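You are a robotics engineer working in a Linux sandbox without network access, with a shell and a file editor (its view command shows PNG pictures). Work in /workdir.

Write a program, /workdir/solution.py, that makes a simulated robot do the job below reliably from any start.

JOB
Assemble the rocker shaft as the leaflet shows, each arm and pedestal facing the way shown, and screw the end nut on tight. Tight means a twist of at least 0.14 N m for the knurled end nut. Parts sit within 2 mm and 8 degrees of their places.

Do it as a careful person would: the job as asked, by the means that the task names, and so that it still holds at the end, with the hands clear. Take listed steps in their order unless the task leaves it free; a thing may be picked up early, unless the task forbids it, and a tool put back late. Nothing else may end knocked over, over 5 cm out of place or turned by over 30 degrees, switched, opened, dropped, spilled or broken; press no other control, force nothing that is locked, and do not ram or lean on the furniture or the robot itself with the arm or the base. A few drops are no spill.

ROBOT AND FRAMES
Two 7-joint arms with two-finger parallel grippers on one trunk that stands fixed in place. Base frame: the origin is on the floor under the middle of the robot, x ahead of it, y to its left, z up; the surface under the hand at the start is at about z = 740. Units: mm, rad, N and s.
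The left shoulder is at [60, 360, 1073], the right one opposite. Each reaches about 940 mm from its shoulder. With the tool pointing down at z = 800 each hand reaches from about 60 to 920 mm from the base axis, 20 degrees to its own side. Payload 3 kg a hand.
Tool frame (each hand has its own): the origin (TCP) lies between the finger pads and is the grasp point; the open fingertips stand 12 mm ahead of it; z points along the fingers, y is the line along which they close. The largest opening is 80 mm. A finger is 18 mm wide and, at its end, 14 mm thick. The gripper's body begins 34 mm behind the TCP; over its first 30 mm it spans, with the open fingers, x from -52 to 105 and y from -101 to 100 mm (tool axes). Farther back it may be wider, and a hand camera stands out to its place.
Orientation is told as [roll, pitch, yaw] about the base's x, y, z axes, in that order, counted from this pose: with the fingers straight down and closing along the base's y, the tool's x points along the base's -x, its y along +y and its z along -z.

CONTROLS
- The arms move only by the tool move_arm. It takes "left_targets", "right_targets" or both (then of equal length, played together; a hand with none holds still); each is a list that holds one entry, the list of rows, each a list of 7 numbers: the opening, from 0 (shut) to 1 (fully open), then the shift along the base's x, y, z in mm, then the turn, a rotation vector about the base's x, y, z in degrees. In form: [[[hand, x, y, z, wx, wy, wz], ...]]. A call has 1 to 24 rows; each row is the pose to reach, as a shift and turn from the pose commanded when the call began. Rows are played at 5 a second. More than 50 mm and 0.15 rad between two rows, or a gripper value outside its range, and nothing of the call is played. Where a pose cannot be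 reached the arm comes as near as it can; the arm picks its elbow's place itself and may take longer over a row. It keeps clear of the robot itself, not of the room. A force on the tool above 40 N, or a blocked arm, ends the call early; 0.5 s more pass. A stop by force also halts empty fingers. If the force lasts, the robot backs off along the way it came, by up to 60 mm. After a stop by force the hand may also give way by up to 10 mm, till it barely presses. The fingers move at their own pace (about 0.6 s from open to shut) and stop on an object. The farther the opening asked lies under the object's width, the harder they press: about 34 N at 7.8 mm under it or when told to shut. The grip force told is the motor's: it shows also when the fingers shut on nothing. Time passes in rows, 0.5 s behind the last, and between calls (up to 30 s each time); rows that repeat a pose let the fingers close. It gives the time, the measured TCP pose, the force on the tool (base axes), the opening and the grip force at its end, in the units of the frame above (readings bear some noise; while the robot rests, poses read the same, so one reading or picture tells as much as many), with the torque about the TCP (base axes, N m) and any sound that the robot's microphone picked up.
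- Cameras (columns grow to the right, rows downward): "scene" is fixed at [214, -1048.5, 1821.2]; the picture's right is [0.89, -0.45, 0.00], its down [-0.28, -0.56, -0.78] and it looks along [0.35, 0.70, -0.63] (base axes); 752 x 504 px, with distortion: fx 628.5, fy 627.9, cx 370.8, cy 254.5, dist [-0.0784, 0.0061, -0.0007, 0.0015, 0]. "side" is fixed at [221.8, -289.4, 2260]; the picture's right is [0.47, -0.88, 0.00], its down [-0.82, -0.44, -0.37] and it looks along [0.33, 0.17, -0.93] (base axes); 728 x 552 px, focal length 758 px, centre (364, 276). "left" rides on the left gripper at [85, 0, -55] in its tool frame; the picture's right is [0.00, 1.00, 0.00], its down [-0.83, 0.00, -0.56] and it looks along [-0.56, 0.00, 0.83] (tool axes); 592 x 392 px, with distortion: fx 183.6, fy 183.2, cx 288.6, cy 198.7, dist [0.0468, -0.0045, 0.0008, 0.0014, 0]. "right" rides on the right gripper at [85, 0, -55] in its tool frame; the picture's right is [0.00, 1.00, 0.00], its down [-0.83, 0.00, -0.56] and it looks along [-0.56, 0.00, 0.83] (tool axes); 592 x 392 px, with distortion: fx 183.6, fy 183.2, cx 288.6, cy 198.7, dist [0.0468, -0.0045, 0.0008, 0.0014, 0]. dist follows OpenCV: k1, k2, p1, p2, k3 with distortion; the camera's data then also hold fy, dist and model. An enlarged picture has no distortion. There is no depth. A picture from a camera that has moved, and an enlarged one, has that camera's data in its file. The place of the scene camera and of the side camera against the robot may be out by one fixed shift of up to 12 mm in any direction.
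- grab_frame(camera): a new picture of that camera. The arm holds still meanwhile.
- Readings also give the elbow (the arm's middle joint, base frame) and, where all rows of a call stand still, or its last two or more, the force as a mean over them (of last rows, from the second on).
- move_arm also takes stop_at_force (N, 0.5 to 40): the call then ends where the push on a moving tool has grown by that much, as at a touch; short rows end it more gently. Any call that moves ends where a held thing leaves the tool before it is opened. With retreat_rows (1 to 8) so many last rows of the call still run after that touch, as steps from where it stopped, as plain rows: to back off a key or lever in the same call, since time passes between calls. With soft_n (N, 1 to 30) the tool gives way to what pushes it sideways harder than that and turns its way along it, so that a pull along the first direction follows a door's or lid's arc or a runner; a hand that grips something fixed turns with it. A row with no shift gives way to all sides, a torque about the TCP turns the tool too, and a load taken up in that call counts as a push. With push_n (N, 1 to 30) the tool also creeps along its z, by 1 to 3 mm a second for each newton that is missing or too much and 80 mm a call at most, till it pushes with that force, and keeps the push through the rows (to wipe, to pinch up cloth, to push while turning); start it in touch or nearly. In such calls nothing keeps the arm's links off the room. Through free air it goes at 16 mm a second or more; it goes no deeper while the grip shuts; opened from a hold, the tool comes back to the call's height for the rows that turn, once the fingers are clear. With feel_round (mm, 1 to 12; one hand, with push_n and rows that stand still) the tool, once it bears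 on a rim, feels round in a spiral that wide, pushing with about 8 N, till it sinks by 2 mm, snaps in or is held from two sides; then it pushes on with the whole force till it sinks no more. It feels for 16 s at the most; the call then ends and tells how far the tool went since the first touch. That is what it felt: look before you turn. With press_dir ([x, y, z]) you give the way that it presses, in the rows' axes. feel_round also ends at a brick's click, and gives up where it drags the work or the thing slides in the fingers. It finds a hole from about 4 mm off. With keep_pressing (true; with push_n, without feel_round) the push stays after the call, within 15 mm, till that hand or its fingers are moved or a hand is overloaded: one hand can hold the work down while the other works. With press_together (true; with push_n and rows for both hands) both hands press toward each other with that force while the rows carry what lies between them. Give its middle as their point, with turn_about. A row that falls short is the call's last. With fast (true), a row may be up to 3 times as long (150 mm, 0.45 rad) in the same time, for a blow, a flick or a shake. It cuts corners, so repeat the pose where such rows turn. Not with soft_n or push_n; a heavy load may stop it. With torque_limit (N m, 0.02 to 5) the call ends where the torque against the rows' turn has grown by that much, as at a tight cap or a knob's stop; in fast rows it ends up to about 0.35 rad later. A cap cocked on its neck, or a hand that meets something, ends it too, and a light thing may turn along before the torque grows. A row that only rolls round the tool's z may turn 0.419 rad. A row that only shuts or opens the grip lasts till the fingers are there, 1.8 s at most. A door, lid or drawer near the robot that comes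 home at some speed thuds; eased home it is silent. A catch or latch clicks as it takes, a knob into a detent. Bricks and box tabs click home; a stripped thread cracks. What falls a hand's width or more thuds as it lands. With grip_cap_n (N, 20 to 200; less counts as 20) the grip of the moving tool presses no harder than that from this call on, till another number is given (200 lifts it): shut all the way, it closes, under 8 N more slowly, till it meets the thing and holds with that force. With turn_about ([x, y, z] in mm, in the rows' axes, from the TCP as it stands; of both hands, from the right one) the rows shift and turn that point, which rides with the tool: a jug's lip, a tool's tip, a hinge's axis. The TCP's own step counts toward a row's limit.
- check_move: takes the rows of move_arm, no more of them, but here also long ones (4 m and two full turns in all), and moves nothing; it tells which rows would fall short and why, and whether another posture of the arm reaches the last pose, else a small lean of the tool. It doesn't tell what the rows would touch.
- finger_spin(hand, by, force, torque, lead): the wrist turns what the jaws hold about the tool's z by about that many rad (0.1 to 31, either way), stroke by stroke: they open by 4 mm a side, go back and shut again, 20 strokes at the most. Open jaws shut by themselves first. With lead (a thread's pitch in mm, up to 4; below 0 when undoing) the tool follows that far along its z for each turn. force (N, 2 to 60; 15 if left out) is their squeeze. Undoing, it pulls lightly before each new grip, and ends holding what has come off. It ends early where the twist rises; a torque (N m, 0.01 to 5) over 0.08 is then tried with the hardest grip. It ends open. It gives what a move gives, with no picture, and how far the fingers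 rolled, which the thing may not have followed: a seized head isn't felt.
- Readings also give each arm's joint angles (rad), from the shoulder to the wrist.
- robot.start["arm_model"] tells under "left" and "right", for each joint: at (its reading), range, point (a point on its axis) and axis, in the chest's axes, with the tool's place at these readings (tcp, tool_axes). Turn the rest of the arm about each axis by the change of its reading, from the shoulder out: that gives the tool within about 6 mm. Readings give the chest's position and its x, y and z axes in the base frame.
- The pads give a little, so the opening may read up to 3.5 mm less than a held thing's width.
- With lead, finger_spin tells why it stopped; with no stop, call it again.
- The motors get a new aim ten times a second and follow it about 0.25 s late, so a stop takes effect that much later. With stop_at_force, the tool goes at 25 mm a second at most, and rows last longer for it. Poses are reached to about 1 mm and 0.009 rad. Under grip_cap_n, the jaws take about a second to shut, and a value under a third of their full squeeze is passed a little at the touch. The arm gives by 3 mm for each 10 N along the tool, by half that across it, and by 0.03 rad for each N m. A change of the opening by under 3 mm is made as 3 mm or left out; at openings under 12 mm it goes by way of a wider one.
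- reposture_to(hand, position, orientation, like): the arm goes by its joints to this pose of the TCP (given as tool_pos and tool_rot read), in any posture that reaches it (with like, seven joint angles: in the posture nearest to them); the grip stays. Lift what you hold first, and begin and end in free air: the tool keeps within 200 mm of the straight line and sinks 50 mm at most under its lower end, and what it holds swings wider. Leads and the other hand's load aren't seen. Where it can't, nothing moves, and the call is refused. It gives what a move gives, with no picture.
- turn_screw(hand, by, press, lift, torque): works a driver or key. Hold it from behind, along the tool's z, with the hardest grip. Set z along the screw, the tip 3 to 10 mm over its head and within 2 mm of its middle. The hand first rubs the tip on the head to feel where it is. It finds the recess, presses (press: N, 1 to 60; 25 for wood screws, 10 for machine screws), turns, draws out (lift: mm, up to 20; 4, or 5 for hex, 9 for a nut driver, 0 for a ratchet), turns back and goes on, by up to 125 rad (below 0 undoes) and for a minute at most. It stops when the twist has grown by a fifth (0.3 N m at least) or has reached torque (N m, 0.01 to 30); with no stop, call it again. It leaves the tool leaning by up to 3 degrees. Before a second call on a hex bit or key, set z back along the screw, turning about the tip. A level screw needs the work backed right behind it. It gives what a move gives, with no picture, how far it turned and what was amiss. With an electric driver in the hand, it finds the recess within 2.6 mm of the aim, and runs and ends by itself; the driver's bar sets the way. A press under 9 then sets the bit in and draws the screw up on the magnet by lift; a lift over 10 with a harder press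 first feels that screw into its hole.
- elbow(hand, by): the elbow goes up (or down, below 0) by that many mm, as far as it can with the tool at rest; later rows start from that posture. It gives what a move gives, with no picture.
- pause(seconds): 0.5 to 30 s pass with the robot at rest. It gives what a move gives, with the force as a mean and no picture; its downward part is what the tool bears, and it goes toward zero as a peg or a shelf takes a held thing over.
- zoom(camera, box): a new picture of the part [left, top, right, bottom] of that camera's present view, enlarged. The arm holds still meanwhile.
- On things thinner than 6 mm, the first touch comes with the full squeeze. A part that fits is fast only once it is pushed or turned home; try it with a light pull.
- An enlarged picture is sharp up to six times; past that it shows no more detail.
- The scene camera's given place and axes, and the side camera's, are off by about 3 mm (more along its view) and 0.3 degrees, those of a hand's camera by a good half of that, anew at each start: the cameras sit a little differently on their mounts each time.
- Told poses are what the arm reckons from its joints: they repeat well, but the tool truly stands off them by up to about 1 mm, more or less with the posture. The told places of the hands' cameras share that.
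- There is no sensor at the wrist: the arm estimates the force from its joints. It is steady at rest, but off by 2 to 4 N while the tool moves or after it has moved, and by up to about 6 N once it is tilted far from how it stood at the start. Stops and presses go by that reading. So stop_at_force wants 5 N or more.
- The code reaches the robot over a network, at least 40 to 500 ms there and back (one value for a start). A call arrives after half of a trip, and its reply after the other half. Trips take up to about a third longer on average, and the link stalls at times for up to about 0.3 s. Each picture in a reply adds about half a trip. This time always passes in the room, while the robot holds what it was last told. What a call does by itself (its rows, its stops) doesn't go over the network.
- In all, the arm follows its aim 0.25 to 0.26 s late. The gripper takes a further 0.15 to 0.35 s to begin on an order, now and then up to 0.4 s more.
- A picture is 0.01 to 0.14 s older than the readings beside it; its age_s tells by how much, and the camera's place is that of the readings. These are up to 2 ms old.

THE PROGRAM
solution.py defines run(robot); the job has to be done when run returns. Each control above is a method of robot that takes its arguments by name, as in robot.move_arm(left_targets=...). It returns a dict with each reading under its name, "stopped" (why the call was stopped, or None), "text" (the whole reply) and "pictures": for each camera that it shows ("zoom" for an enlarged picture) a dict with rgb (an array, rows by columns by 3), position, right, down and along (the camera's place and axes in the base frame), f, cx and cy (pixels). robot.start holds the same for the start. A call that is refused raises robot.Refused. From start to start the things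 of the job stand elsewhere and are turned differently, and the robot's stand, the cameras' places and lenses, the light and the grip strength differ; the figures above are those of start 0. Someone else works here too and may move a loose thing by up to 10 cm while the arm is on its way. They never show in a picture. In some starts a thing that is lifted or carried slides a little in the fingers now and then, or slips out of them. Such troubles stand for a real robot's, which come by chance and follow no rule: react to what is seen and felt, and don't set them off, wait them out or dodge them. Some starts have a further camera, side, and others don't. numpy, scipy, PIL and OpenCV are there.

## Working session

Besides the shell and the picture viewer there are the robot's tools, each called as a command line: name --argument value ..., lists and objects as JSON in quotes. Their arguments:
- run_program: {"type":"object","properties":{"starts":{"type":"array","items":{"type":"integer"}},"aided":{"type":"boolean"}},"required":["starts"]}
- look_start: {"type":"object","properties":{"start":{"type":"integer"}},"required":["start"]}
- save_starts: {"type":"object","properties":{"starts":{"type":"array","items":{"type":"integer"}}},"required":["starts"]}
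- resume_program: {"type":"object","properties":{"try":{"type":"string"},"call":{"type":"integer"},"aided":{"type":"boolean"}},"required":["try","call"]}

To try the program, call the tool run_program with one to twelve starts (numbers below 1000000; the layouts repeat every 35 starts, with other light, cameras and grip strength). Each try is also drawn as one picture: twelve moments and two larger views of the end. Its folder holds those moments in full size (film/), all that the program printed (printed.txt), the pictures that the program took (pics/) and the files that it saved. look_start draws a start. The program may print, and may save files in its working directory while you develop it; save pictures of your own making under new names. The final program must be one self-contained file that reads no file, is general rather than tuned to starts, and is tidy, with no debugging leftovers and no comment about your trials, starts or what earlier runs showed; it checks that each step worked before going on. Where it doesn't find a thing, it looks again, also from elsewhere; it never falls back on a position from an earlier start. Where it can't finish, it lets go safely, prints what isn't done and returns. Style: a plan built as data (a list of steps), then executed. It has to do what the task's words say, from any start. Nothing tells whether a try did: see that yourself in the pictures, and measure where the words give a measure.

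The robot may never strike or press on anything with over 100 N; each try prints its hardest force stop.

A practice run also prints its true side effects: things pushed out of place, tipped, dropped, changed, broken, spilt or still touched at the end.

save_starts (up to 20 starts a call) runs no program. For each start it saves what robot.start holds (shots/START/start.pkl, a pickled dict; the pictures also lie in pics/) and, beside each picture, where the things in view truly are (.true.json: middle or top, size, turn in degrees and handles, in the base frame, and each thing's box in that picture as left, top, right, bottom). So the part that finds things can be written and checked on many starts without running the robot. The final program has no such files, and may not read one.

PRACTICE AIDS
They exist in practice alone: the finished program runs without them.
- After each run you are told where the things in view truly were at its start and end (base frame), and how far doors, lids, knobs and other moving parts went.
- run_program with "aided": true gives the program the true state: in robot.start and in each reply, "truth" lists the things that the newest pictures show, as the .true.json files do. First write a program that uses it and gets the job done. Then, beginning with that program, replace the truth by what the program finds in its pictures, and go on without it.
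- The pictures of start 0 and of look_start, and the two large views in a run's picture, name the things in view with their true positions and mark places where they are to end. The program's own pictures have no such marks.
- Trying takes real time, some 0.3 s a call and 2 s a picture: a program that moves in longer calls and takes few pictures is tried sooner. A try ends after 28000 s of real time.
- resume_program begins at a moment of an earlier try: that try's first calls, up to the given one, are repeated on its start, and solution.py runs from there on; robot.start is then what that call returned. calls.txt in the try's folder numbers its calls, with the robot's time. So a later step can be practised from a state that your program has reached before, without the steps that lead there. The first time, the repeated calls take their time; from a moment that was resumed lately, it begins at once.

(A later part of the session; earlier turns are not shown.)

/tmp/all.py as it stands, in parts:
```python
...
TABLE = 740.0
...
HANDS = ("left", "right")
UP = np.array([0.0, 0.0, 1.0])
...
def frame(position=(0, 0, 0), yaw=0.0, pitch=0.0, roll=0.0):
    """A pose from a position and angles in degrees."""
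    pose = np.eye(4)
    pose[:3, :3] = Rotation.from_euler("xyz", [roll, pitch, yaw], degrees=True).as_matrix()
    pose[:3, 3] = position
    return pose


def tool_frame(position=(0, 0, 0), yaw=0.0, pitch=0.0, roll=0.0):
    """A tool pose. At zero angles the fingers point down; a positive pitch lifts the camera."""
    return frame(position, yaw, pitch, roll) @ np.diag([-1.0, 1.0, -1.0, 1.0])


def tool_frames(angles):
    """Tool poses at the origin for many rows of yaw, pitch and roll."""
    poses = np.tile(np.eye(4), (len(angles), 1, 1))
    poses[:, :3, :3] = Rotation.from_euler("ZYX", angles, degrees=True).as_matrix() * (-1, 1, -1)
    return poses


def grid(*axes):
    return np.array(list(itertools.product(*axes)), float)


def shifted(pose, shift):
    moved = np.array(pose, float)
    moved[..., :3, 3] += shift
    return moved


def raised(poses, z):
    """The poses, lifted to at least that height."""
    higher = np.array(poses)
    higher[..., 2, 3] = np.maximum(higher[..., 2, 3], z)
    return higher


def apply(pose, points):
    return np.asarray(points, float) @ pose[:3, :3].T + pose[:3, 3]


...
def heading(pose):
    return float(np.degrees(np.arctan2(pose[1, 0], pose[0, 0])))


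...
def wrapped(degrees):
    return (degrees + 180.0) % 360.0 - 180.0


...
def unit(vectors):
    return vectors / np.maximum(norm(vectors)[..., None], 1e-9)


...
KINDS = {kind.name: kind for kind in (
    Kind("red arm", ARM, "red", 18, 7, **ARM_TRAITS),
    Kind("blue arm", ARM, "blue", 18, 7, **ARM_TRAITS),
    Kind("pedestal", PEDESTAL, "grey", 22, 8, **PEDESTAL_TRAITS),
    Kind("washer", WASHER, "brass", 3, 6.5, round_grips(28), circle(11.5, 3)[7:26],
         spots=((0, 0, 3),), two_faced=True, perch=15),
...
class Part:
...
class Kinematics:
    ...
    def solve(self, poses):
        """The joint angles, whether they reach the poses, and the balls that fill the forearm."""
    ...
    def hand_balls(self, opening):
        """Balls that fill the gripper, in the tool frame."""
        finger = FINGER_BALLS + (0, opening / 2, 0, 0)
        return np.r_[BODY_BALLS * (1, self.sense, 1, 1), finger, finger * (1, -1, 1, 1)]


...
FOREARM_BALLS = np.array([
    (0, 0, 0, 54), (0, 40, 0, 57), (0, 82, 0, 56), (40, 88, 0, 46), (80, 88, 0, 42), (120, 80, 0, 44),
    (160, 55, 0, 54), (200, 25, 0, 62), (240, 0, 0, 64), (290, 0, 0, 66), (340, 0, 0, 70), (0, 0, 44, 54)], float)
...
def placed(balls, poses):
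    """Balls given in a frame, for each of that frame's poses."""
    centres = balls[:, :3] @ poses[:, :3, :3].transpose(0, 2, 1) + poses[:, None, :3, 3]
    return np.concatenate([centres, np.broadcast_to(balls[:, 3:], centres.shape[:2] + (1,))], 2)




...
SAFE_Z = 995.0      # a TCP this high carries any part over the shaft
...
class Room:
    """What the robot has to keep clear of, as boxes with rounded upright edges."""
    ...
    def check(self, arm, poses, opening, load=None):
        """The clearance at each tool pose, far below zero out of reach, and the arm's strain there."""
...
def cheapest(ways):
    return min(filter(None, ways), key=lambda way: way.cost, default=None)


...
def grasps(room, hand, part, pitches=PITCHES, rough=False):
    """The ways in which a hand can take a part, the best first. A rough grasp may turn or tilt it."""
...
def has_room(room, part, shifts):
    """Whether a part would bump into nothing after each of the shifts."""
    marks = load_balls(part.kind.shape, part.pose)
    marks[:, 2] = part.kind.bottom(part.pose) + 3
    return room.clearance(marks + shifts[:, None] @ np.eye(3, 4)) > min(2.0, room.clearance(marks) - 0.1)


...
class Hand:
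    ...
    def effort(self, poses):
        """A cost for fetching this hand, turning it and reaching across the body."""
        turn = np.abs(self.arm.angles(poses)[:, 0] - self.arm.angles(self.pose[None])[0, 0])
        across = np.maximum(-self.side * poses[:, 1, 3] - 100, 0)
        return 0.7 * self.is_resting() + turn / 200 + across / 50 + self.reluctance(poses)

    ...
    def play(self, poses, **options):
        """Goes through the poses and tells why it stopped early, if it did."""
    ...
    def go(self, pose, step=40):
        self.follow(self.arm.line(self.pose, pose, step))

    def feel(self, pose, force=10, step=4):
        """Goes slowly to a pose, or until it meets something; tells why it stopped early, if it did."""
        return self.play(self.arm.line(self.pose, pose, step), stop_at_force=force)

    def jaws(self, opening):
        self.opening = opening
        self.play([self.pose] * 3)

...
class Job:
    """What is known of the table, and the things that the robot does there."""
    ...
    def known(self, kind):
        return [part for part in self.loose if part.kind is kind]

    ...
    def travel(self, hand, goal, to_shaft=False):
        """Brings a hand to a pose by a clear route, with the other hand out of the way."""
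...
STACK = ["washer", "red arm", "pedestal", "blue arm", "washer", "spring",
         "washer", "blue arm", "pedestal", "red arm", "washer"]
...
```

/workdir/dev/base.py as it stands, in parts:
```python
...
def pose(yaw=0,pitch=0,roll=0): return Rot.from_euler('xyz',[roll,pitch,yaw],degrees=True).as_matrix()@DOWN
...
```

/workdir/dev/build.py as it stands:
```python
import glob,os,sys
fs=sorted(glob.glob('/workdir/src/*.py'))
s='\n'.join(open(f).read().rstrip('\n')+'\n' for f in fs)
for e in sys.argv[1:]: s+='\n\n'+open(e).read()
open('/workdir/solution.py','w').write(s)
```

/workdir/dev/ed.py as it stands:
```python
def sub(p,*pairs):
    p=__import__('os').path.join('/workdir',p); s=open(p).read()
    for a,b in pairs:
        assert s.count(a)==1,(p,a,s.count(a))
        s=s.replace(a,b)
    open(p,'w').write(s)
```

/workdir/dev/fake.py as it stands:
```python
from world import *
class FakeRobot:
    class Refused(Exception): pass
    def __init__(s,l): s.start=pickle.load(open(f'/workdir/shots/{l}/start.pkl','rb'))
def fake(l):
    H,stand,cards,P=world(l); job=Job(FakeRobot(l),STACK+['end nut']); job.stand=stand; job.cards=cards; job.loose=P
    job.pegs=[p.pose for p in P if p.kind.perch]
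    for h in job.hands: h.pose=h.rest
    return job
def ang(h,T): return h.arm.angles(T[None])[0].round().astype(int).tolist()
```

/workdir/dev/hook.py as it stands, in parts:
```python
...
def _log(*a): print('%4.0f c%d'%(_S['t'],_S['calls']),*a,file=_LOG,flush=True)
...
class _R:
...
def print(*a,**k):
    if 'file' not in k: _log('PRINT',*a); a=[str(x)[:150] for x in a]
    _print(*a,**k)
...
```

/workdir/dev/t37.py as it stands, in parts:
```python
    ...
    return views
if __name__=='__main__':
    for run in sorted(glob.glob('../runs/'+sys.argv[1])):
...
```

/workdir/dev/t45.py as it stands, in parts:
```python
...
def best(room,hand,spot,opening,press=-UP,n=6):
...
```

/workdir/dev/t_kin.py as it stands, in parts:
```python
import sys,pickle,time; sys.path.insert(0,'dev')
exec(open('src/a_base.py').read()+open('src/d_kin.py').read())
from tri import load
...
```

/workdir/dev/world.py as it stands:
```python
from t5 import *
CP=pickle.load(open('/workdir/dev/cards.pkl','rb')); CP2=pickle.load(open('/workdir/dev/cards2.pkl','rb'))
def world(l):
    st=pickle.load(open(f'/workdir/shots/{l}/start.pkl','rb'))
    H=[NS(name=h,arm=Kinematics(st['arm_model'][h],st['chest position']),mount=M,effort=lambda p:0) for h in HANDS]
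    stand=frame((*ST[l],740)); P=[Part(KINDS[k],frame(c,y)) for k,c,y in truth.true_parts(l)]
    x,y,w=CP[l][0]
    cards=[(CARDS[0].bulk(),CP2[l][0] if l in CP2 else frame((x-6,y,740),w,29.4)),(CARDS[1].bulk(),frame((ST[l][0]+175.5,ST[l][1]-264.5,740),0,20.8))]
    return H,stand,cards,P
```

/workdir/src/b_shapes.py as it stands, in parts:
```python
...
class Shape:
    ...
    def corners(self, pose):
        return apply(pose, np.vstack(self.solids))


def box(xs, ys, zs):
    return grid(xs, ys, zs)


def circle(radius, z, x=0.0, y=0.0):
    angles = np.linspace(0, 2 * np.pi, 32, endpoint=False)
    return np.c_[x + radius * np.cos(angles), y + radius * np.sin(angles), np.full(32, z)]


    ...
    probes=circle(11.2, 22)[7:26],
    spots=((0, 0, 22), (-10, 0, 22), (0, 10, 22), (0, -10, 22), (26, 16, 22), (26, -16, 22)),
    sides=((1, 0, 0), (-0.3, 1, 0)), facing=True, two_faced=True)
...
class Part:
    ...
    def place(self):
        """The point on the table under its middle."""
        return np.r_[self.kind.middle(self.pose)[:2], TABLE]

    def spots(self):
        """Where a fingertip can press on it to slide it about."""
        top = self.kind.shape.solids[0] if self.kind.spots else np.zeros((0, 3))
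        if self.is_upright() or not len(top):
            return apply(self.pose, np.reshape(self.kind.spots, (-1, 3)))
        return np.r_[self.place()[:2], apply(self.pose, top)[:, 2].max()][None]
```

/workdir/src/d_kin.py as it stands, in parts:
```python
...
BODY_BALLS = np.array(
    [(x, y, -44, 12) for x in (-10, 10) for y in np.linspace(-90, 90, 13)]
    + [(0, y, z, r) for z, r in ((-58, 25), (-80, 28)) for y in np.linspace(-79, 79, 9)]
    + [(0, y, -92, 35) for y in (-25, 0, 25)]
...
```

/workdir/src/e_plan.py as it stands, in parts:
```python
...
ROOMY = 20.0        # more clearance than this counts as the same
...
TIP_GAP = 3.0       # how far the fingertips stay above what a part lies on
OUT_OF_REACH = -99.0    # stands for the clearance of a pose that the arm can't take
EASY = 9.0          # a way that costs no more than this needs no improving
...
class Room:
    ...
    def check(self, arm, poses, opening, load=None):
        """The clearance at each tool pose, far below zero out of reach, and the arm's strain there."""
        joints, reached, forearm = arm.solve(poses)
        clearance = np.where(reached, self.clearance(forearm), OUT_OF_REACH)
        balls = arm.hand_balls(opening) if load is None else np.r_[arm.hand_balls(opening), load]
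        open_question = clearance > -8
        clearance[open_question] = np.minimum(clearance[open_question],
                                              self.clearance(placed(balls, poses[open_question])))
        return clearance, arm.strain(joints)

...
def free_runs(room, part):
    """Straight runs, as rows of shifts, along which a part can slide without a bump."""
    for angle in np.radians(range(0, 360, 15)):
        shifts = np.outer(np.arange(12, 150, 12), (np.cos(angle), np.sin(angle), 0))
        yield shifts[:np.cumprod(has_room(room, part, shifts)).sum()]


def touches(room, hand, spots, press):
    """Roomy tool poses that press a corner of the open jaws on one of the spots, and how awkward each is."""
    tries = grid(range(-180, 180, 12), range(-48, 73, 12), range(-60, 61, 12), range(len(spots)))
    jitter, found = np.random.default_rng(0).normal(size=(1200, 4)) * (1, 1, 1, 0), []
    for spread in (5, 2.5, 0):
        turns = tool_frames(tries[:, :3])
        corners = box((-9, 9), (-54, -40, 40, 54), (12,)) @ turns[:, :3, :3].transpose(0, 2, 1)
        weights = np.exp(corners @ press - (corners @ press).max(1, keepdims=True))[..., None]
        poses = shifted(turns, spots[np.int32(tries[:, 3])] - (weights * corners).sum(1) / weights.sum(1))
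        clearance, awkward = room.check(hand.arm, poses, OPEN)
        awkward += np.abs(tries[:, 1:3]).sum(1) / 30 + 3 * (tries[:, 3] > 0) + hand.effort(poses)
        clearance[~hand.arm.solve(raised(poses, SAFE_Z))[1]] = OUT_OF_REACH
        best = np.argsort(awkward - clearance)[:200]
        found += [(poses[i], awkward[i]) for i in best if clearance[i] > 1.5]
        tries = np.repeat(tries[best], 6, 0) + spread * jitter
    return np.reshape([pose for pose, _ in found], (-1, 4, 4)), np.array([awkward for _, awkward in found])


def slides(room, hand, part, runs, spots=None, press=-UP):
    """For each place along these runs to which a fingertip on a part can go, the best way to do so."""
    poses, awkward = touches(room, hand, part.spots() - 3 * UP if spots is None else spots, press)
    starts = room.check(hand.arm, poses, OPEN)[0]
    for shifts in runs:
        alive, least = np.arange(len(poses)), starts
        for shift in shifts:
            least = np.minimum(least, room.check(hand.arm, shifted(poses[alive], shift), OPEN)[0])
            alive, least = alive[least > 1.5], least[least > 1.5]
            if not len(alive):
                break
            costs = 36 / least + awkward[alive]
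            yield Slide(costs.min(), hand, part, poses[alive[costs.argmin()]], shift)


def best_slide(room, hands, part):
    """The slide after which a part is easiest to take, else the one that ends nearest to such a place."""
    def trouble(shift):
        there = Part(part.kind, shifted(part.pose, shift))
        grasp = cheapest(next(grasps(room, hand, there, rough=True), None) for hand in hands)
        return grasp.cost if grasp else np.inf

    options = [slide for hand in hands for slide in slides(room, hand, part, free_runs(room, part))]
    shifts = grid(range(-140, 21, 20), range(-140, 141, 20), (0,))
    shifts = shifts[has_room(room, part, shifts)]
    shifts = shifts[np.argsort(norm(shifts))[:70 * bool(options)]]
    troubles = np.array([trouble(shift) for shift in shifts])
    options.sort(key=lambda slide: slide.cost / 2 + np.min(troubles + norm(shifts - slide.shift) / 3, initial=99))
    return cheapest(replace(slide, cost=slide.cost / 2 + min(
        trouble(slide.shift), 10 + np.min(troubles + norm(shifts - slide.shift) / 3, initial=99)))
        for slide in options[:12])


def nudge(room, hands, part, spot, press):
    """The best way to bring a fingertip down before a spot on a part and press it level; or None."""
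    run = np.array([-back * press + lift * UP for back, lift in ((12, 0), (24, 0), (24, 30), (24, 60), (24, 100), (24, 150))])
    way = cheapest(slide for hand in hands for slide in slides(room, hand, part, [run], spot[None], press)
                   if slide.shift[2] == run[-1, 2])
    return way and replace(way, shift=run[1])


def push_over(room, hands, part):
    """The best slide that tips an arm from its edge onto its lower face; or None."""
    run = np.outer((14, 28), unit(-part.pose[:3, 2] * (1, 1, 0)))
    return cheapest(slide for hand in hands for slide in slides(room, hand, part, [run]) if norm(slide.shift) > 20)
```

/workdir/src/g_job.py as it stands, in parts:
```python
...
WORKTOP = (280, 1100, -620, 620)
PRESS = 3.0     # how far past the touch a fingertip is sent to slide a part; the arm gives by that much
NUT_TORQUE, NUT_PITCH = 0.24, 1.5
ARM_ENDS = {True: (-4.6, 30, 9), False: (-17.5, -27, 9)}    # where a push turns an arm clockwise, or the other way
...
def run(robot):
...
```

```bash
cd /workdir; cat dev/ed.py; cp -r src /tmp/src_027; python3 - <<'EOF'
import sys; sys.path.insert(0,'dev')
from ed import sub
sub('src/e_plan.py',
('''        clearance[open_question] = np.minimum(clearance[open_question],
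                                              self.clearance(placed(balls, poses[open_question])))
''','''        by_hand = np.full(len(poses), -3 * ROOMY)
        by_hand[open_question] = self.clearance(placed(balls, poses[open_question]))
        clearance = np.minimum(clearance, by_hand)
'''),
('''def touches(room, hand, spots, press):
    """Roomy tool poses that press a corner of the open jaws on one of the spots, and how awkward each is."""
    tries = grid(range(-180, 180, 12), range(-48, 73, 12), range(-60, 61, 12), range(len(spots)))
    jitter, found = np.random.default_rng(0).normal(size=(1200, 4)) * (1, 1, 1, 0), []
    for spread in (5, 2.5, 0):
        turns = tool_frames(tries[:, :3])
''','''def touches(room, hand, spot, press):
    """Roomy tool poses that press a corner of the open jaws on a spot, and how awkward each is."""
    tries = grid(range(-180, 180, 12), range(-48, 73, 12), range(-72, 73, 12))
    jitter, found = np.random.default_rng(0).normal(size=(900, 3)), []
    for spread in (5, 2.5, 1.2, 0):
        turns = tool_frames(tries)
'''),
('spots[np.int32(tries[:, 3])] -','spot -'),
('np.abs(tries[:, 1:3]).sum(1) / 30 + 3 * (tries[:, 3] > 0) + hand','np.abs(tries[:, 1:]).sum(1) / 30 + hand'),
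('''[:200]
        found += [(poses[i], awkward[i]) for i in best if clearance[i] > 1.5]''','''[:150]
        found += [(poses[i], awkward[i]) for i in best[::3] if clearance[i] > 1.5]'''),
('''def slides(room, hand, part, runs, spots=None, press=-UP):
    """For each place along these runs to which a fingertip on a part can go, the best way to do so."""
    poses, awkward = touches(room, hand, part.spots() - 3 * UP if spots is None else spots, press)
''','''def slides(room, hand, part, runs, spot, press=-UP):
    """For each place along these runs to which a fingertip on a spot can go, the best way to do so."""
    poses, awkward = touches(room, hand, spot, press)
'''),
('''    options = [slide for hand in hands for slide in slides(room, hand, part, free_runs(room, part))]
''','''    runs, options = [run for run in free_runs(room, part) if len(run)], []
    for hand, (number, spot) in itertools.product(hands, enumerate(part.spots())):
        steady = [run for run in runs if part.footing(spot, run[0]) > -1]
        options += [replace(slide, cost=slide.cost + 3 * (number > 0) + 2 * max(0, 4 - part.footing(spot, slide.shift)))
                    for slide in slides(room, hand, part, steady, spot - PRESS * UP)]
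'''),
('[run], spot[None], press)','[run], spot, press)'),
('for slide in slides(room, hand, part, [run]) if','for slide in slides(room, hand, part, [run], part.spots()[0] - PRESS * UP)\n                    if'),
('OUT_OF_REACH = ','PRESS = 3.0         # how far past the touch a fingertip is sent to slide a part; the arm gives by that much\nOUT_OF_REACH = '))
sub('src/g_job.py',('PRESS = 3.0     # how far past the touch a fingertip is sent to slide a part; the arm gives by that much\n',''))
sub('src/b_shapes.py',
('spots=((0, 0, 22), (-10, 0, 22), (0, 10, 22), (0, -10, 22), (26, 16, 22), (26, -16, 22)),',
 'spots=((0, 0, 22), *box((17,), (-8, 0, 8), (21,)), *box((25.5,), (-10, 10), (22,)), *circle(11, 22)[8:25:4]),'),
('''        return np.r_[self.place()[:2], apply(self.pose, top)[:, 2].max()][None]
''','''        return np.r_[self.place()[:2], apply(self.pose, top)[:, 2].max()][None]

    def footing(self, spot, way):
        """How far from tipping it is when it is dragged one way by a spot, as a distance inside its outline."""
        outline = cv2.convexHull(np.float32(self.kind.shape.corners(self.pose)[:, :2]))
        return cv2.pointPolygonTest(outline, (spot + 0.45 * (spot[2] - TABLE) * unit(way))[:2].tolist(), True)
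'''))
EOF
cd dev; cat lib.py | head -20; OMP_NUM_THREADS=1 python3 sim.py 24 25; grep -h "SLIDE\|ASIDE\|PRINT" /tmp/sim_24_0.txt /tmp/sim_25_0.txt | cut -c1-200 | head -30
```

```text
def sub(p,*pairs):
    p=__import__('os').path.join('/workdir',p); s=open(p).read()
    for a,b in pairs:
        assert s.count(a)==1,(p,a,s.count(a))
        s=s.replace(a,b)
    open(p,'w').write(s)
import glob,json,sys,time,pickle,os
sys.path.insert(0,'/workdir/dev')
def source(upto='z'):
    return '\n\n'.join(open(f).read() for f in sorted(glob.glob('/workdir/src/*.py')) if os.path.basename(f)[0]<=upto)
open('/tmp/all.py','w').write(source())
exec(compile(source(),'/tmp/all.py','exec'))
from sheet import sheet
from PIL import Image
def loadpic(p):
    d=json.load(open(p+'.json'))
    d['rgb']=np.array(Image.open(p+'.png').convert('RGB'))
    return d
def cam_of(d):
    c=np.eye(4); c[:3]=np.transpose([d[k] for k in ('right','down','along','position')]); return c
def lens_of(d): return np.array([[d['f'],0,d['cx']],[0,d['f'],d['cy']],[0,0,1.]])
def view_of(d):
    v=View(d['rgb'],cam_of(d),lens_of(d)); return v
def rgb_of(view): return (np.exp(view.tone+(4.45 if view.tone.mean()<2 else 0))-10).clip(0,255).astype(np.uint8)
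def draw(view,items,k=1,img=None,gain=1):
    im=rgb_of(view) if img is None else img
L24/0 FAIL aside 1 slides [] troubles 6 worst 9 calls 159 cpu 39
L25/0 ok aside 1 slides [5, 4, 9, 17] troubles 0 worst -99 calls 268 cpu 105
ASIDE blue arm left (50,163,759|-60,0,7) cost 9.1 clear 7 20 (-240,-71,759|-0,0,0)
PRINT thread pedestal - the pedestal lies where no hand can take it
PRINT thread pedestal - the pedestal lies where no hand can take it
PRINT thread pedestal - the pedestal lies where no hand can take it
PRINT thread pedestal - the pedestal lies where no hand can take it
PRINT thread pedestal - the pedestal lies where no hand can take it
PRINT thread pedestal - the pedestal lies where no hand can take it
SLIDE pedestal (172,-6,740|-107,0,0) right (179,-29,810|-51,27,59) [-18.  31.   0.] cost 52.5 clear 5
SLIDE pedestal (154,24,740|-107,0,0) right (169,5,807|-52,33,58) [-12. -46.   0.] cost 43.9 clear 4
SLIDE pedestal (142,-22,740|-107,0,0) right (151,-90,777|6,-25,-5) [-31. -18.   0.] cost 18.6 clear 9
SLIDE pedestal (111,-40,740|-107,0,0) right (147,-29,801|-60,24,36) [ -3. -12.   0.] cost 14.8 clear 17
ASIDE pedestal right (107,-55,764|-89,30,14) cost 12.7 clear 3 20 (-236,-32,764|1,30,0)
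```

```bash
cd /workdir/dev; grep -n -B1 -A1 "clearance" /tmp/sim_25_0.txt | cut -c1-200 | head; cat > t46.py <<'EOF'
from fake import *
def best(room,hand,spot,opening=80,press=-UP):
    tries=grid(range(-180,180,10),range(-70,81,10),range(-80,81,10)); rng=np.random.default_rng(0)
    w=opening/2
    for spread in (5,3,2,1,0.5,0):
        turns=tool_frames(tries)
        corners=box((-9,9),(-w-14,-w,w,w+14),(12,))@turns[:,:3,:3].transpose(0,2,1)
        wt=np.exp(corners@press-(corners@press).max(1,keepdims=True))[...,None]
        poses=shifted(turns,spot-(wt*corners).sum(1)/wt.sum(1))
        c,a=room.check(hand.arm,poses,opening)
        c[~hand.arm.solve(raised(poses,SAFE_Z))[1]]=-99
        b=np.argsort(-c)[:400]
        T,P,C=tries[b],poses[b],c[b]
        tries=np.repeat(T,6,0)+spread*rng.normal(size=(2400,3))
    keep=[];s=''
    for t,p,c in zip(T,P,C):
        if c>-9 and all(np.abs(wrapped(t-k)).max()>25 for k in keep) and len(keep)<3:
            keep.append(t); s+=' %s %s c %.1f;'%(hand.name[0],t.round().astype(int).tolist(),c)
    return s
if __name__=='__main__':
  for l in map(int,sys.argv[1:]):
    job=fake(l)
    for part in job.loose:
        d=part.pose[:3,3]-job.stand[:3,3]
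        if d[0]>140 and part.kind.name=='pedestal':
            print(l,part.kind.name,d.round(),round(heading(part.pose)))
            room=job.room(part); runs=[r for r in free_runs(room,part) if len(r)]
            for s0,spot in zip(part.kind.spots,part.spots()):
                ok=[int(round(np.degrees(np.arctan2(r[0,1],r[0,0])))) for r in runs if part.footing(spot,r[0])>-1 and r[0,0]<0]
                print('  ',np.round(s0[:2]),''.join(best(room,h,spot-1*UP) for h in job.hands),ok)
EOF
OMP_NUM_THREADS=1 python3 t46.py 24 25 | cut -c1-220
```

```text
1-SLIDE pedestal (172,-6,740|-107,0,0) right (179,-29,810|-51,27,59) [-18.  31.   0.] cost 52.5 clear 5
2:   ! clearance -0 right (179,-29,805|-51,27,59) {'stop_at_force': 7}
3:   ! clearance -0 right (161,2,805|-51,27,59) {'stop_at_force': 16}
4-SLIDE pedestal (154,24,740|-107,0,0) right (169,5,807|-52,33,58) [-12. -46.   0.] cost 43.9 clear 4
5:   ! clearance -99 right (169,5,802|-52,33,58) {'stop_at_force': 7}
6:   ! clearance -1 right (156,-41,802|-52,33,58) {'stop_at_force': 16}
7-SLIDE pedestal (142,-22,740|-107,0,0) right (151,-90,777|6,-25,-5) [-31. -18.   0.] cost 18.6 clear 9
24 pedestal [166. -40.   0.] 109
   [0 0]  l [133, 38, -72] c -7.2; r [164, 42, -70] c -2.9; [105, 120, 135, 150, 165, 180, -165, -150, -135, -120, -105, -90]
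   [17. -8.]  [105, 120, 135, 150, 165, 180, -165, -150, -135, -120, -105, -90]
   [17.  0.]  [105, 120, 135, 150, 165, 180, -165, -150, -135, -120, -105, -90]
   [17.  8.]  l [129, 18, -70] c -6.6; l [-61, -2, 71] c -7.9; r [-152, 73, -48] c -4.4; r [-116, 73, -13] c -4.9; r [-12, -38, 72] c -6.0; [105, 120, 135, 150, 165, 180, -165, -150, -135, -120, -105, -90]
   [ 26. -10.]  [180, -165, -150, -135, -120, -105, -90]
   [26. 10.]  l [134, 20, -71] c -6.8; l [-68, 17, 68] c -7.0; l [120, -6, -69] c -8.9; r [181, 68, -75] c -6.8; r [-10, -38, 73] c -8.1; r [170, 40, -76] c -8.3; [180, -165, -150, -135, -120, -105, -90]
   [ 0. 11.]  l [133, 29, -67] c -1.9; r [-7, -36, 62] c 3.6; r [9, -40, -7] c 2.3; [105, 120, 135, 150]
   [-8.  8.]  l [130, 34, -70] c -3.7; r [-7, -37, 59] c 4.7; r [173, 44, -65] c 0.5; [105, 120, 135, 150]
   [-11.   0.]  l [129, 39, -72] c -5.6; r [166, 43, -66] c -0.5; [105, 120, 135, 150, 165, 180, -165]
   [-8. -8.]  r [158, 52, -76] c -7.9; [105, 120, 135, 150, 165, 180, -165, -150, -135, -120]
   [ -0. -11.]  [105, 120, 135, 150, 165, 180, -165, -150, -135, -120, -105, -90]
25 pedestal [172.  -6.   0.] -107
   [0 0]  r [-30, -16, 65] c 0.1; r [21, -40, 37] c -1.2; [105, 120, 135, 150, 165, 180, -165, -150, -135, -120, -105, -90]
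   [17. -8.]  r [-37, 6, 56] c 8.0; [105, 120, 135, 150, 165, 180, -165, -150, -135, -120, -105, -90]
   [17.  0.]  r [-31, -9, 59] c 5.5; [105, 120, 135, 150, 165, 180, -165, -150, -135, -120, -105, -90]
   [17.  8.]  r [-29, -16, 60] c 4.2; [105, 120, 135, 150, 165, 180, -165, -150, -135, -120, -105, -90]
   [ 26. -10.]  r [175, 20, -45] c 13.6; r [-51, 21, 54] c 12.0; [105, 120, 135, 150, 165, 180, -165]
   [26. 10.]  r [-29, -14, 58] c 7.4; [105, 120, 135, 150, 165, 180, -165]
   [ 0. 11.]  r [-25, -32, 65] c -0.6; [105, 120, 135, 150, 165, 180, -165, -150, -135, -120, -105, -90]
   [-8.  8.]  r [-20, -31, 66] c -0.3; [120, 135, 150, 165, 180, -165, -150, -135, -120, -105, -90]
   [-11.   0.]  r [12, -44, 47] c -2.0; r [-28, -23, 68] c -3.0; [165, 180, -165, -150, -135, -120, -105, -90]
   [-8. -8.]  r [-184, 42, -67] c -1.4; r [-32, -11, 67] c -1.9; r [17, -42, 48] c -2.5; [-150, -135, -120, -105, -90]
   [ -0. -11.]  r [-36, 4, 62] c 2.9; r [-66, 43, 66] c 0.8; [-150, -135, -120, -105, -90]
```

```bash
cd /workdir/dev; cat > t47.py <<'EOF'
from fake import *
l=int(sys.argv[1]); job=fake(l)
part=max(job.known(KINDS['pedestal']),key=lambda p:p.pose[0,3]); room=job.room(part); hands=job.hands
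def trouble(shift):
    there = Part(part.kind, shifted(part.pose, shift))
    grasp = cheapest(next(grasps(room, hand, there, rough=True), None) for hand in hands)
    return grasp.cost if grasp else np.inf
print('graspable; rows dx, cols dy -100..100')
for dx in range(0,-101,-20):
    print(dx,' '.join('%3.0f'%trouble(np.array([dx,dy,0.])) if has_room(room,part,np.array([[dx,dy,0.]]))[0] else '  #' for dy in range(-100,101,20)))
from t46 import best
import re
print('centre spot clearance')
for dx in range(0,-61,-20):
    print(dx,' '.join('%5s'%'/'.join('%.0f'%float((re.findall(r'c (\S+);',best(room,h,part.spots()[0]+(dx,dy,-2))) or [-9])[0]) for h in hands) for dy in range(-60,61,20)))
EOF
OMP_NUM_THREADS=1 python3 t47.py 24 > /tmp/a & OMP_NUM_THREADS=1 python3 t47.py 25 >/tmp/b; wait; cat /tmp/a /tmp/b
```

```text
graspable; rows dx, cols dy -100..100
0   #   #   #   # inf inf inf inf   #   #   #
-20   #   #  17 inf inf inf inf inf   #   #   #
-40   #   # inf  14  18 inf inf inf   #   #   #
-60   #   #  17  11  14  17 inf inf   #   #   #
-80   #   #   #   #   #   #   #   #   #   #  13
-100   #   #   #   #   #   #   #   #   #   #   #
centre spot clearance
0 -6/12 -4/10  -2/4 -8/-3 -9/-9 -9/-9 -9/-9
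-20  4/20  4/20  2/14   0/8 -6/-6 -7/-9 -2/-9
-40  8/20  7/20  7/20  5/13  -1/0 -4/-9 -1/-9
-60 18/20 14/20 12/20  6/17  10/8 12/-0 10/-8
graspable; rows dx, cols dy -100..100
0   #   #   # inf inf inf inf inf inf   #   #
-20   #   #  21 inf inf inf inf inf inf   #   #
-40   #   #   # inf inf inf inf inf inf   #   #
-60   #   #   #  15  23 inf inf inf  16  11  11
-80   #   #   #   #   #   #   #   #   #   #   #
-100   #   #   #   #   #   #   #   #   #   #   #
centre spot clearance
0 -9/13  -9/8  -9/4 -9/-1 -9/-4 -7/-9 -3/-9
-20 -9/19 -9/17 -9/14  -9/7  -9/1  0/-6  9/-9
-40 -9/20 -9/20 -9/20  1/18  7/11  11/4 15/-4
-60 -9/20 -9/20 -2/20  6/19 11/16 11/10  17/2
```

```bash
cd /workdir; grep -n "1\.5" src/e_plan.py; python3 - <<'EOF'
import sys; sys.path.insert(0,'dev')
from ed import sub
sub('src/e_plan.py',
('if clearance[i] > 1.5]','if clearance[i] > 0]'),
('alive, least = alive[least > 1.5], least[least > 1.5]','alive, least = alive[least > 0], least[least > 0]'),
('costs = 36 / least + awkward[alive]','costs = 60 / (least + 1.5) + awkward[alive]'),
('np.arange(12, 150, 12)','np.r_[6, 12:150:12]'))
EOF
cd dev; OMP_NUM_THREADS=1 python3 sim.py 24 25; grep -h "SLIDE\|ASIDE\|PRINT" /tmp/sim_24_0.txt /tmp/sim_25_0.txt | cut -c1-200 | head -30
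```

```text
187:        if best and best.cost < grasp.cost + 1.5:
256:        found += [(poses[i], awkward[i]) for i in best[::3] if clearance[i] > 1.5]
269:            alive, least = alive[least > 1.5], least[least > 1.5]
L24/0 FAIL aside 1 slides [1] troubles 6 worst -99 calls 166 cpu 60
L25/0 ok aside 1 slides [3, 5, 15] troubles 0 worst -99 calls 263 cpu 101
ASIDE blue arm left (50,163,759|-60,0,7) cost 9.1 clear 7 20 (-240,-71,759|-0,0,0)
SLIDE pedestal (165,-40,740|109,0,0) right (138,-32,807|-10,-37,63) [-3.  5.  0.] cost 60.3 clear 1
PRINT thread pedestal - the pedestal lies where no hand can take it
PRINT thread pedestal - the pedestal lies where no hand can take it
PRINT thread pedestal - the pedestal lies where no hand can take it
PRINT thread pedestal - the pedestal lies where no hand can take it
PRINT thread pedestal - the pedestal lies where no hand can take it
PRINT thread pedestal - the pedestal lies where no hand can take it
SLIDE pedestal (172,-6,740|-107,0,0) right (178,-13,811|-48,17,58) [-21. -12.   0.] cost 53.3 clear 3
SLIDE pedestal (151,-19,740|-107,0,0) right (165,-28,807|121,-20,-51) [-46. -12.   0.] cost 23.5 clear 5
SLIDE pedestal (105,-31,740|-107,0,0) right (130,-11,805|134,-14,-43) [ -0. -12.   0.] cost 17.4 clear 15
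ASIDE pedestal right (104,-47,764|-89,30,14) cost 14.8 clear 2 20 (-256,28,764|1,30,0)
```

```bash
cd /workdir/dev; cat hook.py | head -40; cat > t48.py <<'EOF'
from fake import *
job=fake(24); print([(p.kind.name[:3],*p.pose[:2,3].round().astype(int).tolist()) for p in job.loose])
EOF
python3 t48.py
```

```text
# ---- dev hooks: log to log.txt, keep data for offline work
import pickle as _pk, time as _tm, traceback as _tb
_CAP=1400; _LOG=open('log.txt','w'); _S={'t':0,'truth':{},'n':0,'calls':0}; _DATA=[]
_NAME={'shaft washer':'washer','red rocker arm':'red arm','blue rocker arm':'blue arm','shaft pedestal':'pedestal','spacer spring':'spring','knurled end nut':'end nut'}
def _log(*a): print('%4.0f c%d'%(_S['t'],_S['calls']),*a,file=_LOG,flush=True)
def _p(T):
    a=Rotation.from_matrix(T[:3,:3]*((-1,1,-1) if T[2,2]<-0.05 else 1)).as_euler('ZYX',degrees=True)
    return '(%.1f,%.1f,%.1f|%.0f,%.0f,%.0f)'%(*T[:3,3],*a)
def _truth():
    out=[]
    for t in _S['truth']:
        if t['name'] in _NAME:
            k=_NAME[t['name']]; o={'red arm':(6.3,2.2),'blue arm':(6.3,2.2),'pedestal':(0,-8)}.get(k,(0,0)); a=np.radians(t['yaw'])
            c=np.array(t['centre'][:2])+[o[0]*np.cos(a)-o[1]*np.sin(a),o[0]*np.sin(a)+o[1]*np.cos(a)]
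            out.append((k,frame((*c,t['foot_top_z'][0]),t['yaw']+90)))
    return out
class _R:
    def __init__(s,r): s.r=r; s.start=r.start; s.Refused=r.Refused
    def __getattr__(s,n):
        def f(**k):
            _S['calls']+=1
            if _S['calls']>_CAP: raise RuntimeError('call cap')
            r=getattr(s.r,n)(**k); _S['t']=r.get('t',_S['t']); _S['last']=r
            if n=='zoom':
                T=r.get('truth') or []; _S['truth']=T['things'] if isinstance(T,dict) else T; _S['seen']=_S.get('seen',[])+list(_S['truth'])
            if r['stopped']: _log('   stop:',n,r['stopped'][:90],*[(h[0],np.round(r[h+'_tool_pos'],1).tolist(),r.get(h+'_force')) for h in HANDS if h+'_targets' in k or k.get('hand')==h])
            if n in('finger_spin','reposture_to'): _log('  ',n,[l[:200] for l in r['text'].split('\n') if not l.startswith(('left','right','chest','t:'))])
            for l in r['text'].split('\n'):
                if 'sound' in l or 'thud' in l or 'crack' in l: _log('   heard:',l[:120])
            return r
        return f
def _wrap(cls,name,before=None,after=None):
    f=getattr(cls,name)
    def g(s,*a,**k):
        if before: before(s,*a,**k)
        r=f(s,*a,**k)
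        if after: after(r,s,*a,**k)
        return r
    g.__name__=name; setattr(cls,name,g)
def _cmp(p):
[('was', 815, -156), ('red', 654, 265), ('ped', 886, 30), ('blu', 536, 360), ('was', 836, -96), ('spr', 534, 162), ('was', 758, -136), ('blu', 770, 233), ('ped', 714, 352), ('red', 599, -10), ('was', 780, -75), ('end', 606, -102)]
```

```bash
cd /workdir/dev; cat > e14.py <<'EOF'
def run(robot):
    robot=_R(robot); job=Job(robot,STACK+['end nut']); hand=job.hands[1]; room=Room([]); hand.opening=0
    job.stand=frame((720,70,740)); job.loose=[Part(KINDS['end nut'],frame((606,-102,740)))]
    job.hands[0].go(job.hands[0].rest); hand.jaws(0); B=hand.arm.hand_balls(0)
    for sy in (1,-1):
        for dx,el in ((0,0),(0,45),(0,65),(0,90),(0,102),(-0.6,100),(-0.6,90),(-0.7,70),(-0.65,50),(-0.9,75),(0.5,75),(0.5,90),(0.5,100)):
            d=np.r_[dx,np.sqrt(1-dx*dx)*np.array([sy*np.sin(np.radians(el)),np.cos(np.radians(el))])]
            pitch,roll=np.degrees(np.arcsin(d[0])),-sy*el
            T=tool_frames(grid(range(-180,180,10),(pitch,-pitch),(roll,-roll))); T=T[T[:,:3,:3]@d@UP<-0.999]
            h=B[:,:3]@d+B[:,3]; i=h.argmax(); c=B[i,:3]+B[i,3]*d
            T=shifted(T,np.array([520,-330,740.])-T[:,:3,:3]@c)
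            cl,st=job.room().check(hand.arm,shifted(T,20*UP),0); j,ok,F=hand.arm.solve(T)
            ok&=hand.arm.solve(raised(T,900))[1]&(cl>10)&((F[:,:,2]-F[:,:,3]).min(1)>752)
            if not ok.any(): _log('PROBE none',d.round(2)); continue
            p=T[np.argmin(np.where(ok,st+hand.effort(T)*3,np.inf))]
            try:
                job.travel(hand,shifted(p,14*UP)); hand.play([hand.pose]*2)
                s=hand.feel(shifted(p,-12*UP),6,2); P=hand.pose; low=(placed(B,P[None])[0]@(0,0,1,-1))
                _log('PROBE',(-P[2,:3]).round(2),'ball',B[low.argmin()].round().tolist(),'model gap %.1f'%(low.min()-740),'h %.1f'%(P[2,3]-740),bool(s),_S['last']['right_force'])
                hand.feel(shifted(hand.pose,30*UP),20)
            except Trouble as e: _log('PROBE trouble',e); hand.feel(shifted(hand.pose,40*UP),25)
EOF
cd ..; python3 dev/build.py dev/hook.py dev/e14.py
```

```text
(no output)
```

run_program --starts '[24]' --aided true

```text
start 24: the program ran to its end; ended at 288 s after 128 calls; force stops 1, the hardest at 40 N; side effects: none; picture: runs/028_start24/film.png
truly, at the start (base frame, mm): shaft washer middle [815.0, -156.0, 756.0], turned -118.0 degrees; red rocker arm middle [648.0, 268.0, 749.0], turned -46.0 degrees; shaft pedestal middle [883.0, 38.0, 751.0], turned 19.0 degrees; blue rocker arm middle [535.0, 367.0, 749.0], turned -100.0 degrees; shaft washer middle [836.0, -96.0, 756.0], turned -107.0 degrees; spacer spring middle [534.0, 162.0, 752.0], turned -84.0 degrees; shaft washer middle [758.0, -136.0, 756.0], turned -110.0 degrees; blue rocker arm middle [767.0, 239.0, 749.0], turned -78.0 degrees; shaft pedestal middle [721.0, 355.0, 751.0], turned -69.0 degrees; red rocker arm middle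 [600.0, -3.0, 749.0], turned -117.0 degrees; shaft washer middle [780.0, -75.0, 756.0], turned -116.0 degrees; knurled end nut middle [606.0, -102.0, 749.0], turned 121.0 degrees
truly, at the end (base frame, mm): shaft washer middle [815.0, -156.0, 756.0], turned -118.0 degrees; red rocker arm middle [648.0, 268.0, 749.0], turned -46.0 degrees; shaft pedestal middle [883.0, 38.0, 751.0], turned 19.0 degrees; blue rocker arm middle [535.0, 367.0, 749.0], turned -100.0 degrees; shaft washer middle [836.0, -96.0, 756.0], turned -107.0 degrees; spacer spring middle [534.0, 162.0, 752.0], turned -84.0 degrees; shaft washer middle [758.0, -136.0, 756.0], turned -110.0 degrees; blue rocker arm middle [767.0, 239.0, 749.0], turned -78.0 degrees; shaft pedestal middle [721.0, 355.0, 751.0], turned -69.0 degrees; red rocker arm middle [600.0, -3.0, 749.0], turned -117.0 degrees; shaft washer middle [780.0, -75.0, 756.0], turned -116.0 degrees; knurled end nut middle [606.0, -102.0, 749.0], turned 121.0 degrees; washer rack middle [797.0, -116.0, 749.0], turned -110.0 degrees
```

```bash
cd /workdir; grep "PROBE" runs/028_start24/log.txt | cut -c1-170; grep -B1 -A2 "trouble" runs/028_start24/log.txt | cut -c1-220
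```

```text
   5 c2 PROBE none [0. 0. 1.]
  14 c6 PROBE [0.   0.7  0.71] ball [-10.0, 90.0, -44.0, 12.0] model gap -3.1 h 40.9 True [0.8, 0.8, 0.0]
  26 c12 PROBE [-0.    0.91  0.42] ball [-10.0, 90.0, -44.0, 12.0] model gap -1.8 h 73.2 True [2.8, 0.4, 2.2]
  39 c18 PROBE [0. 1. 0.] ball [0.0, 79.0, -80.0, 28.0] model gap -3.4 h 103.4 True [3.8, 1.4, 0.9]
  48 c23 PROBE [ 0.    0.98 -0.2 ] ball [0.0, 82.0, -102.0, 22.0] model gap 0.5 h 123.5 True [2.1, -0.2, 3.4]
  60 c28 PROBE [-0.6   0.79 -0.14] ball [0.0, 79.0, -80.0, 28.0] model gap -3.5 h 97.8 True [2.5, 1.3, 2.5]
  70 c33 PROBE [-0.6  0.8  0. ] ball [0.0, 79.0, -80.0, 28.0] model gap -2.4 h 88.3 True [3.4, 1.4, 2.1]
  81 c38 PROBE [-0.7   0.67  0.25] ball [-10.0, 90.0, -44.0, 12.0] model gap -2.8 h 65.1 True [1.6, 1.0, 2.1]
  93 c43 PROBE [-0.65  0.58  0.49] ball [-10.0, 90.0, -44.0, 12.0] model gap -2.9 h 46.1 True [0.4, 1.2, 0.9]
 106 c48 PROBE [-0.9   0.41  0.12] ball [-10.0, 90.0, -44.0, 12.0] model gap -3.0 h 50.3 True [1.8, 1.8, 2.3]
 120 c54 PROBE [0.5  0.84 0.22] ball [10.0, 90.0, -44.0, 12.0] model gap -1.9 h 80.6 True [1.8, 0.9, 2.4]
 132 c59 PROBE [ 0.5   0.87 -0.  ] ball [0.0, 79.0, -80.0, 28.0] model gap -2.0 h 94.4 True [2.6, 1.6, 2.9]
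 141 c64 PROBE [ 0.5   0.85 -0.15] ball [0.0, 79.0, -80.0, 28.0] model gap -2.0 h 105.1 True [5.0, 0.0, 1.7]
 144 c65 PROBE none [ 0. -0.  1.]
 161 c71 PROBE [-0.   -0.7   0.71] ball [-10.0, -90.0, -44.0, 12.0] model gap -2.9 h 41.2 True [-0.6, 0.8, -0.1]
 173 c76 PROBE [-0.   -0.9   0.43] ball [-10.0, -90.0, -44.0, 12.0] model gap -2.1 h 72.1 True [-0.9, 2.0, -0.3]
 184 c81 PROBE [-0. -1.  0.] ball [0.0, -79.0, -80.0, 28.0] model gap -6.5 h 100.4 True [-2.7, 2.5, 1.4]
 195 c86 PROBE [-0.   -0.98 -0.2 ] ball [0.0, -79.0, -80.0, 28.0] model gap -10.4 h 110.9 True [0.3, 2.6, 0.4]
 207 c91 PROBE [-0.6  -0.79 -0.13] ball [-14.0, -68.0, -122.0, 27.0] model gap -3.8 h 100.9 True [-2.6, 1.5, 0.3]
 216 c96 PROBE [-0.6 -0.8 -0. ] ball [0.0, -79.0, -80.0, 28.0] model gap -1.0 h 90.1 True [-1.4, 1.3, 1.8]
 228 c101 PROBE [-0.7  -0.66  0.25] ball [-10.0, -90.0, -44.0, 12.0] model gap -2.0 h 65.6 True [-2.8, 1.1, -1.3]
 239 c106 PROBE [-0.65 -0.58  0.49] ball [-10.0, -90.0, -44.0, 12.0] model gap -2.6 h 46.7 True [-2.7, 0.7, 2.2]
 252 c111 PROBE [-0.9  -0.42  0.12] ball [-14.0, -68.0, -122.0, 27.0] model gap -1.9 h 52.0 True [-2.2, 3.8, 0.8]
 266 c117 PROBE [ 0.5  -0.84  0.23] ball [10.0, -90.0, -44.0, 12.0] model gap -1.1 h 81.1 True [-2.3, 1.1, 0.3]
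 276 c122 PROBE [ 0.5  -0.87  0.  ] ball [0.0, -79.0, -80.0, 28.0] model gap -1.2 h 94.9 True [-2.4, 2.4, -0.4]
 286 c127 PROBE [ 0.5  -0.86 -0.14] ball [14.0, -68.0, -122.0, 27.0] model gap -4.8 h 104.0 True [-2.4, 1.7, 0.3]
```

```bash
cd /workdir; grep "stop:" runs/028_start24/log.txt | grep -v "as much as was asked" | cut -c1-220; cat runs/028_start24/printed.txt | head; python3 - <<'EOF'
import sys; sys.path.insert(0,'dev')
from ed import sub
sub('src/d_kin.py',
('''[(x, y, -44, 12) for x in (-10, 10) for y in np.linspace(-90, 90, 13)]
    + [(0, y, z, r) for z, r in ((-58, 25), (-80, 28)) for y in np.linspace(-79, 79, 9)]''',
'''[(x, y, -45, 11.5) for x in (-10, 10) for y in np.linspace(-89, 89, 13)]
    + [(x, y, z, 18.5) for x in (-8, 8) for y in (-82, 82) for z in (-58, -74)]
    + [(0, y, z, r) for z, r in ((-58, 25), (-80, 28)) for y in np.linspace(-68, 68, 8)]'''))
EOF
cd dev; OMP_NUM_THREADS=1 python3 t46.py 24 25 | cut -c1-120 | grep -v "^ *\[[^]]*\] *\[" 
```

```text
  14 c6    stop: move_arm stopped in row 11 (right hand): the force on the tool passed its limit at 40 N (the readin ('r', [510.4, -425.0, 780.9], [0.8, 0.8, 0.0])
24 pedestal [166. -40.   0.] 109
   [0 0]  l [127, 30, -74] c -6.6; r [161, 42, -69] c -1.9; [105, 120, 135, 150, 165, 180, -165, -150, -135, -120, -105,
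   [17.  0.]  r [157, 41, -77] c -8.1; [105, 120, 135, 150, 165, 180, -165, -150, -135, -120, -105, -90]
   [17.  8.]  l [135, 28, -72] c -5.8; l [-60, -6, 70] c -6.3; l [109, -17, -72] c -8.8; r [-157, 73, -53] c -3.7; r [-1
   [26. 10.]  l [-69, 19, 69] c -5.6; l [118, -11, -71] c -5.9; l [130, 15, -72] c -6.4; r [-169, 71, -65] c -6.7; r [16
   [ 0. 11.]  l [133, 29, -68] c -0.9; r [-6, -35, 61] c 6.2; r [15, -41, -11] c 2.2; r [-153, 69, -45] c 0.5; [105, 120
   [-8.  8.]  l [136, 35, -65] c -2.8; r [-9, -36, 61] c 5.5; r [172, 43, -66] c 1.0; [105, 120, 135, 150]
   [-11.   0.]  l [130, 39, -71] c -5.8; r [163, 43, -65] c 2.1; [105, 120, 135, 150, 165, 180, -165]
   [-8. -8.]  r [159, 52, -76] c -6.8; [105, 120, 135, 150, 165, 180, -165, -150, -135, -120]
25 pedestal [172.  -6.   0.] -107
   [0 0]  r [23, -39, 34] c 1.2; r [-30, -15, 66] c 0.7; r [167, 40, -70] c -1.8; [105, 120, 135, 150, 165, 180, -165, -
   [17. -8.]  r [-38, 8, 57] c 10.1; [105, 120, 135, 150, 165, 180, -165, -150, -135, -120, -105, -90]
   [17.  0.]  r [-38, 4, 60] c 6.8; [105, 120, 135, 150, 165, 180, -165, -150, -135, -120, -105, -90]
   [17.  8.]  r [-29, -16, 61] c 5.6; [105, 120, 135, 150, 165, 180, -165, -150, -135, -120, -105, -90]
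   [ 26. -10.]  r [174, 19, -44] c 13.1; r [-52, 21, 55] c 13.1; [105, 120, 135, 150, 165, 180, -165]
   [26. 10.]  r [-30, -13, 58] c 8.1; [105, 120, 135, 150, 165, 180, -165]
   [ 0. 11.]  r [-25, -30, 65] c 0.6; [105, 120, 135, 150, 165, 180, -165, -150, -135, -120, -105, -90]
   [-8.  8.]  r [-23, -30, 67] c 0.1; r [3, -43, 49] c -1.1; [120, 135, 150, 165, 180, -165, -150, -135, -120, -105, -90
   [-11.   0.]  r [-29, -21, 69] c -2.0; r [18, -44, 41] c -2.3; r [168, 43, -73] c -3.3; [165, 180, -165, -150, -135, -
   [-8. -8.]  r [174, 43, -69] c -0.3; r [-32, -10, 67] c -0.8; [-150, -135, -120, -105, -90]
   [ -0. -11.]  r [-35, 4, 62] c 3.2; r [-63, 41, 66] c 2.1; [-150, -135, -120, -105, -90]
```

```bash
cd /workdir/dev; cat > t49.py <<'EOF'
from fake import *
def why(l,hn,A,s=(0,0,21)):
    job=fake(l); part=max(job.known(KINDS['pedestal']),key=lambda p:p.pose[0,3]); room=job.room(part); hand=job.hands[HANDS.index(hn)]
    T=tool_frame((0,0,0),*A); C=box((-9,9),(-54,-40,40,54),(12,))@T[:3,:3].T; p=shifted(T,apply(part.pose,s)-C[C[:,2].argmin()])
    j,ok,fa=hand.arm.solve(p[None]); B=np.r_[placed(hand.arm.hand_balls(80),p[None])[0],fa[0]]; loc=np.r_[hand.arm.hand_balls(80),FOREARM_BALLS]
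    cc=room.clearance(B[:,None]); print(l,hn,A,ok,j.round(2))
    for k in np.argsort(cc)[:6]: print('   %.1f'%cc[k],'F' if k>=len(B)-12 else 'H',loc[k].round().tolist(),(B[k,:3]-job.stand[:3,3]).round().tolist())
why(24,'right',(161,42,-69)); why(24,'right',(-8,-38,66)); why(24,'left',(127,30,-74))
EOF
python3 t49.py
```

```text
24 right (161, 42, -69) [ True] [[0.43 1.47 0.   0.61 1.89 0.56 1.84]]
   -1.3 H [0.0, 82.0, -102.0, 22.0] [125.0, -149.0, 38.0]
   -0.3 H [-8.0, -82.0, -74.0, 18.0] [56.0, -35.0, 139.0]
   -0.3 H [-10.0, 89.0, -45.0, 12.0] [151.0, -104.0, 11.0]
   0.7 H [-8.0, 82.0, -74.0, 18.0] [134.0, -124.0, 25.0]
   0.9 H [0.0, -68.0, -80.0, 28.0] [65.0, -50.0, 136.0]
   2.4 H [-8.0, 82.0, -58.0, 18.0] [142.0, -111.0, 21.0]
24 right (-8, -38, 66) [False] [[ 0.39  1.55  0.    0.47  1.58  0.72 -1.03]]
   -3.3 H [-10.0, -89.0, -45.0, 12.0] [177.0, -108.0, 26.0]
   -1.5 H [90.0, 0.0, -64.0, 24.0] [47.0, -71.0, 34.0]
   1.8 H [-8.0, -82.0, -58.0, 18.0] [167.0, -116.0, 34.0]
   1.9 H [10.0, -89.0, -45.0, 12.0] [161.0, -106.0, 13.0]
   5.0 H [8.0, -82.0, -74.0, 18.0] [148.0, -128.0, 29.0]
   5.1 H [8.0, -82.0, -58.0, 18.0] [154.0, -114.0, 24.0]
24 left (127, 30, -74) [ True] [[ 0.5   1.48  0.    0.61 -1.63  0.96 -2.13]]
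   -6.7 H [0.0, -0.0, -130.0, 50.0] [46.0, -83.0, 104.0]
   -6.5 H [-10.0, 89.0, -45.0, 12.0] [119.0, -85.0, 5.0]
   -3.6 H [-8.0, 82.0, -58.0, 18.0] [109.0, -88.0, 15.0]
   0.2 H [-8.0, 82.0, -74.0, 18.0] [95.0, -96.0, 19.0]
   0.8 H [0.0, -55.0, -108.0, 22.0] [61.0, -42.0, 145.0]
   3.5 H [10.0, 89.0, -45.0, 12.0] [129.0, -99.0, 15.0]
```

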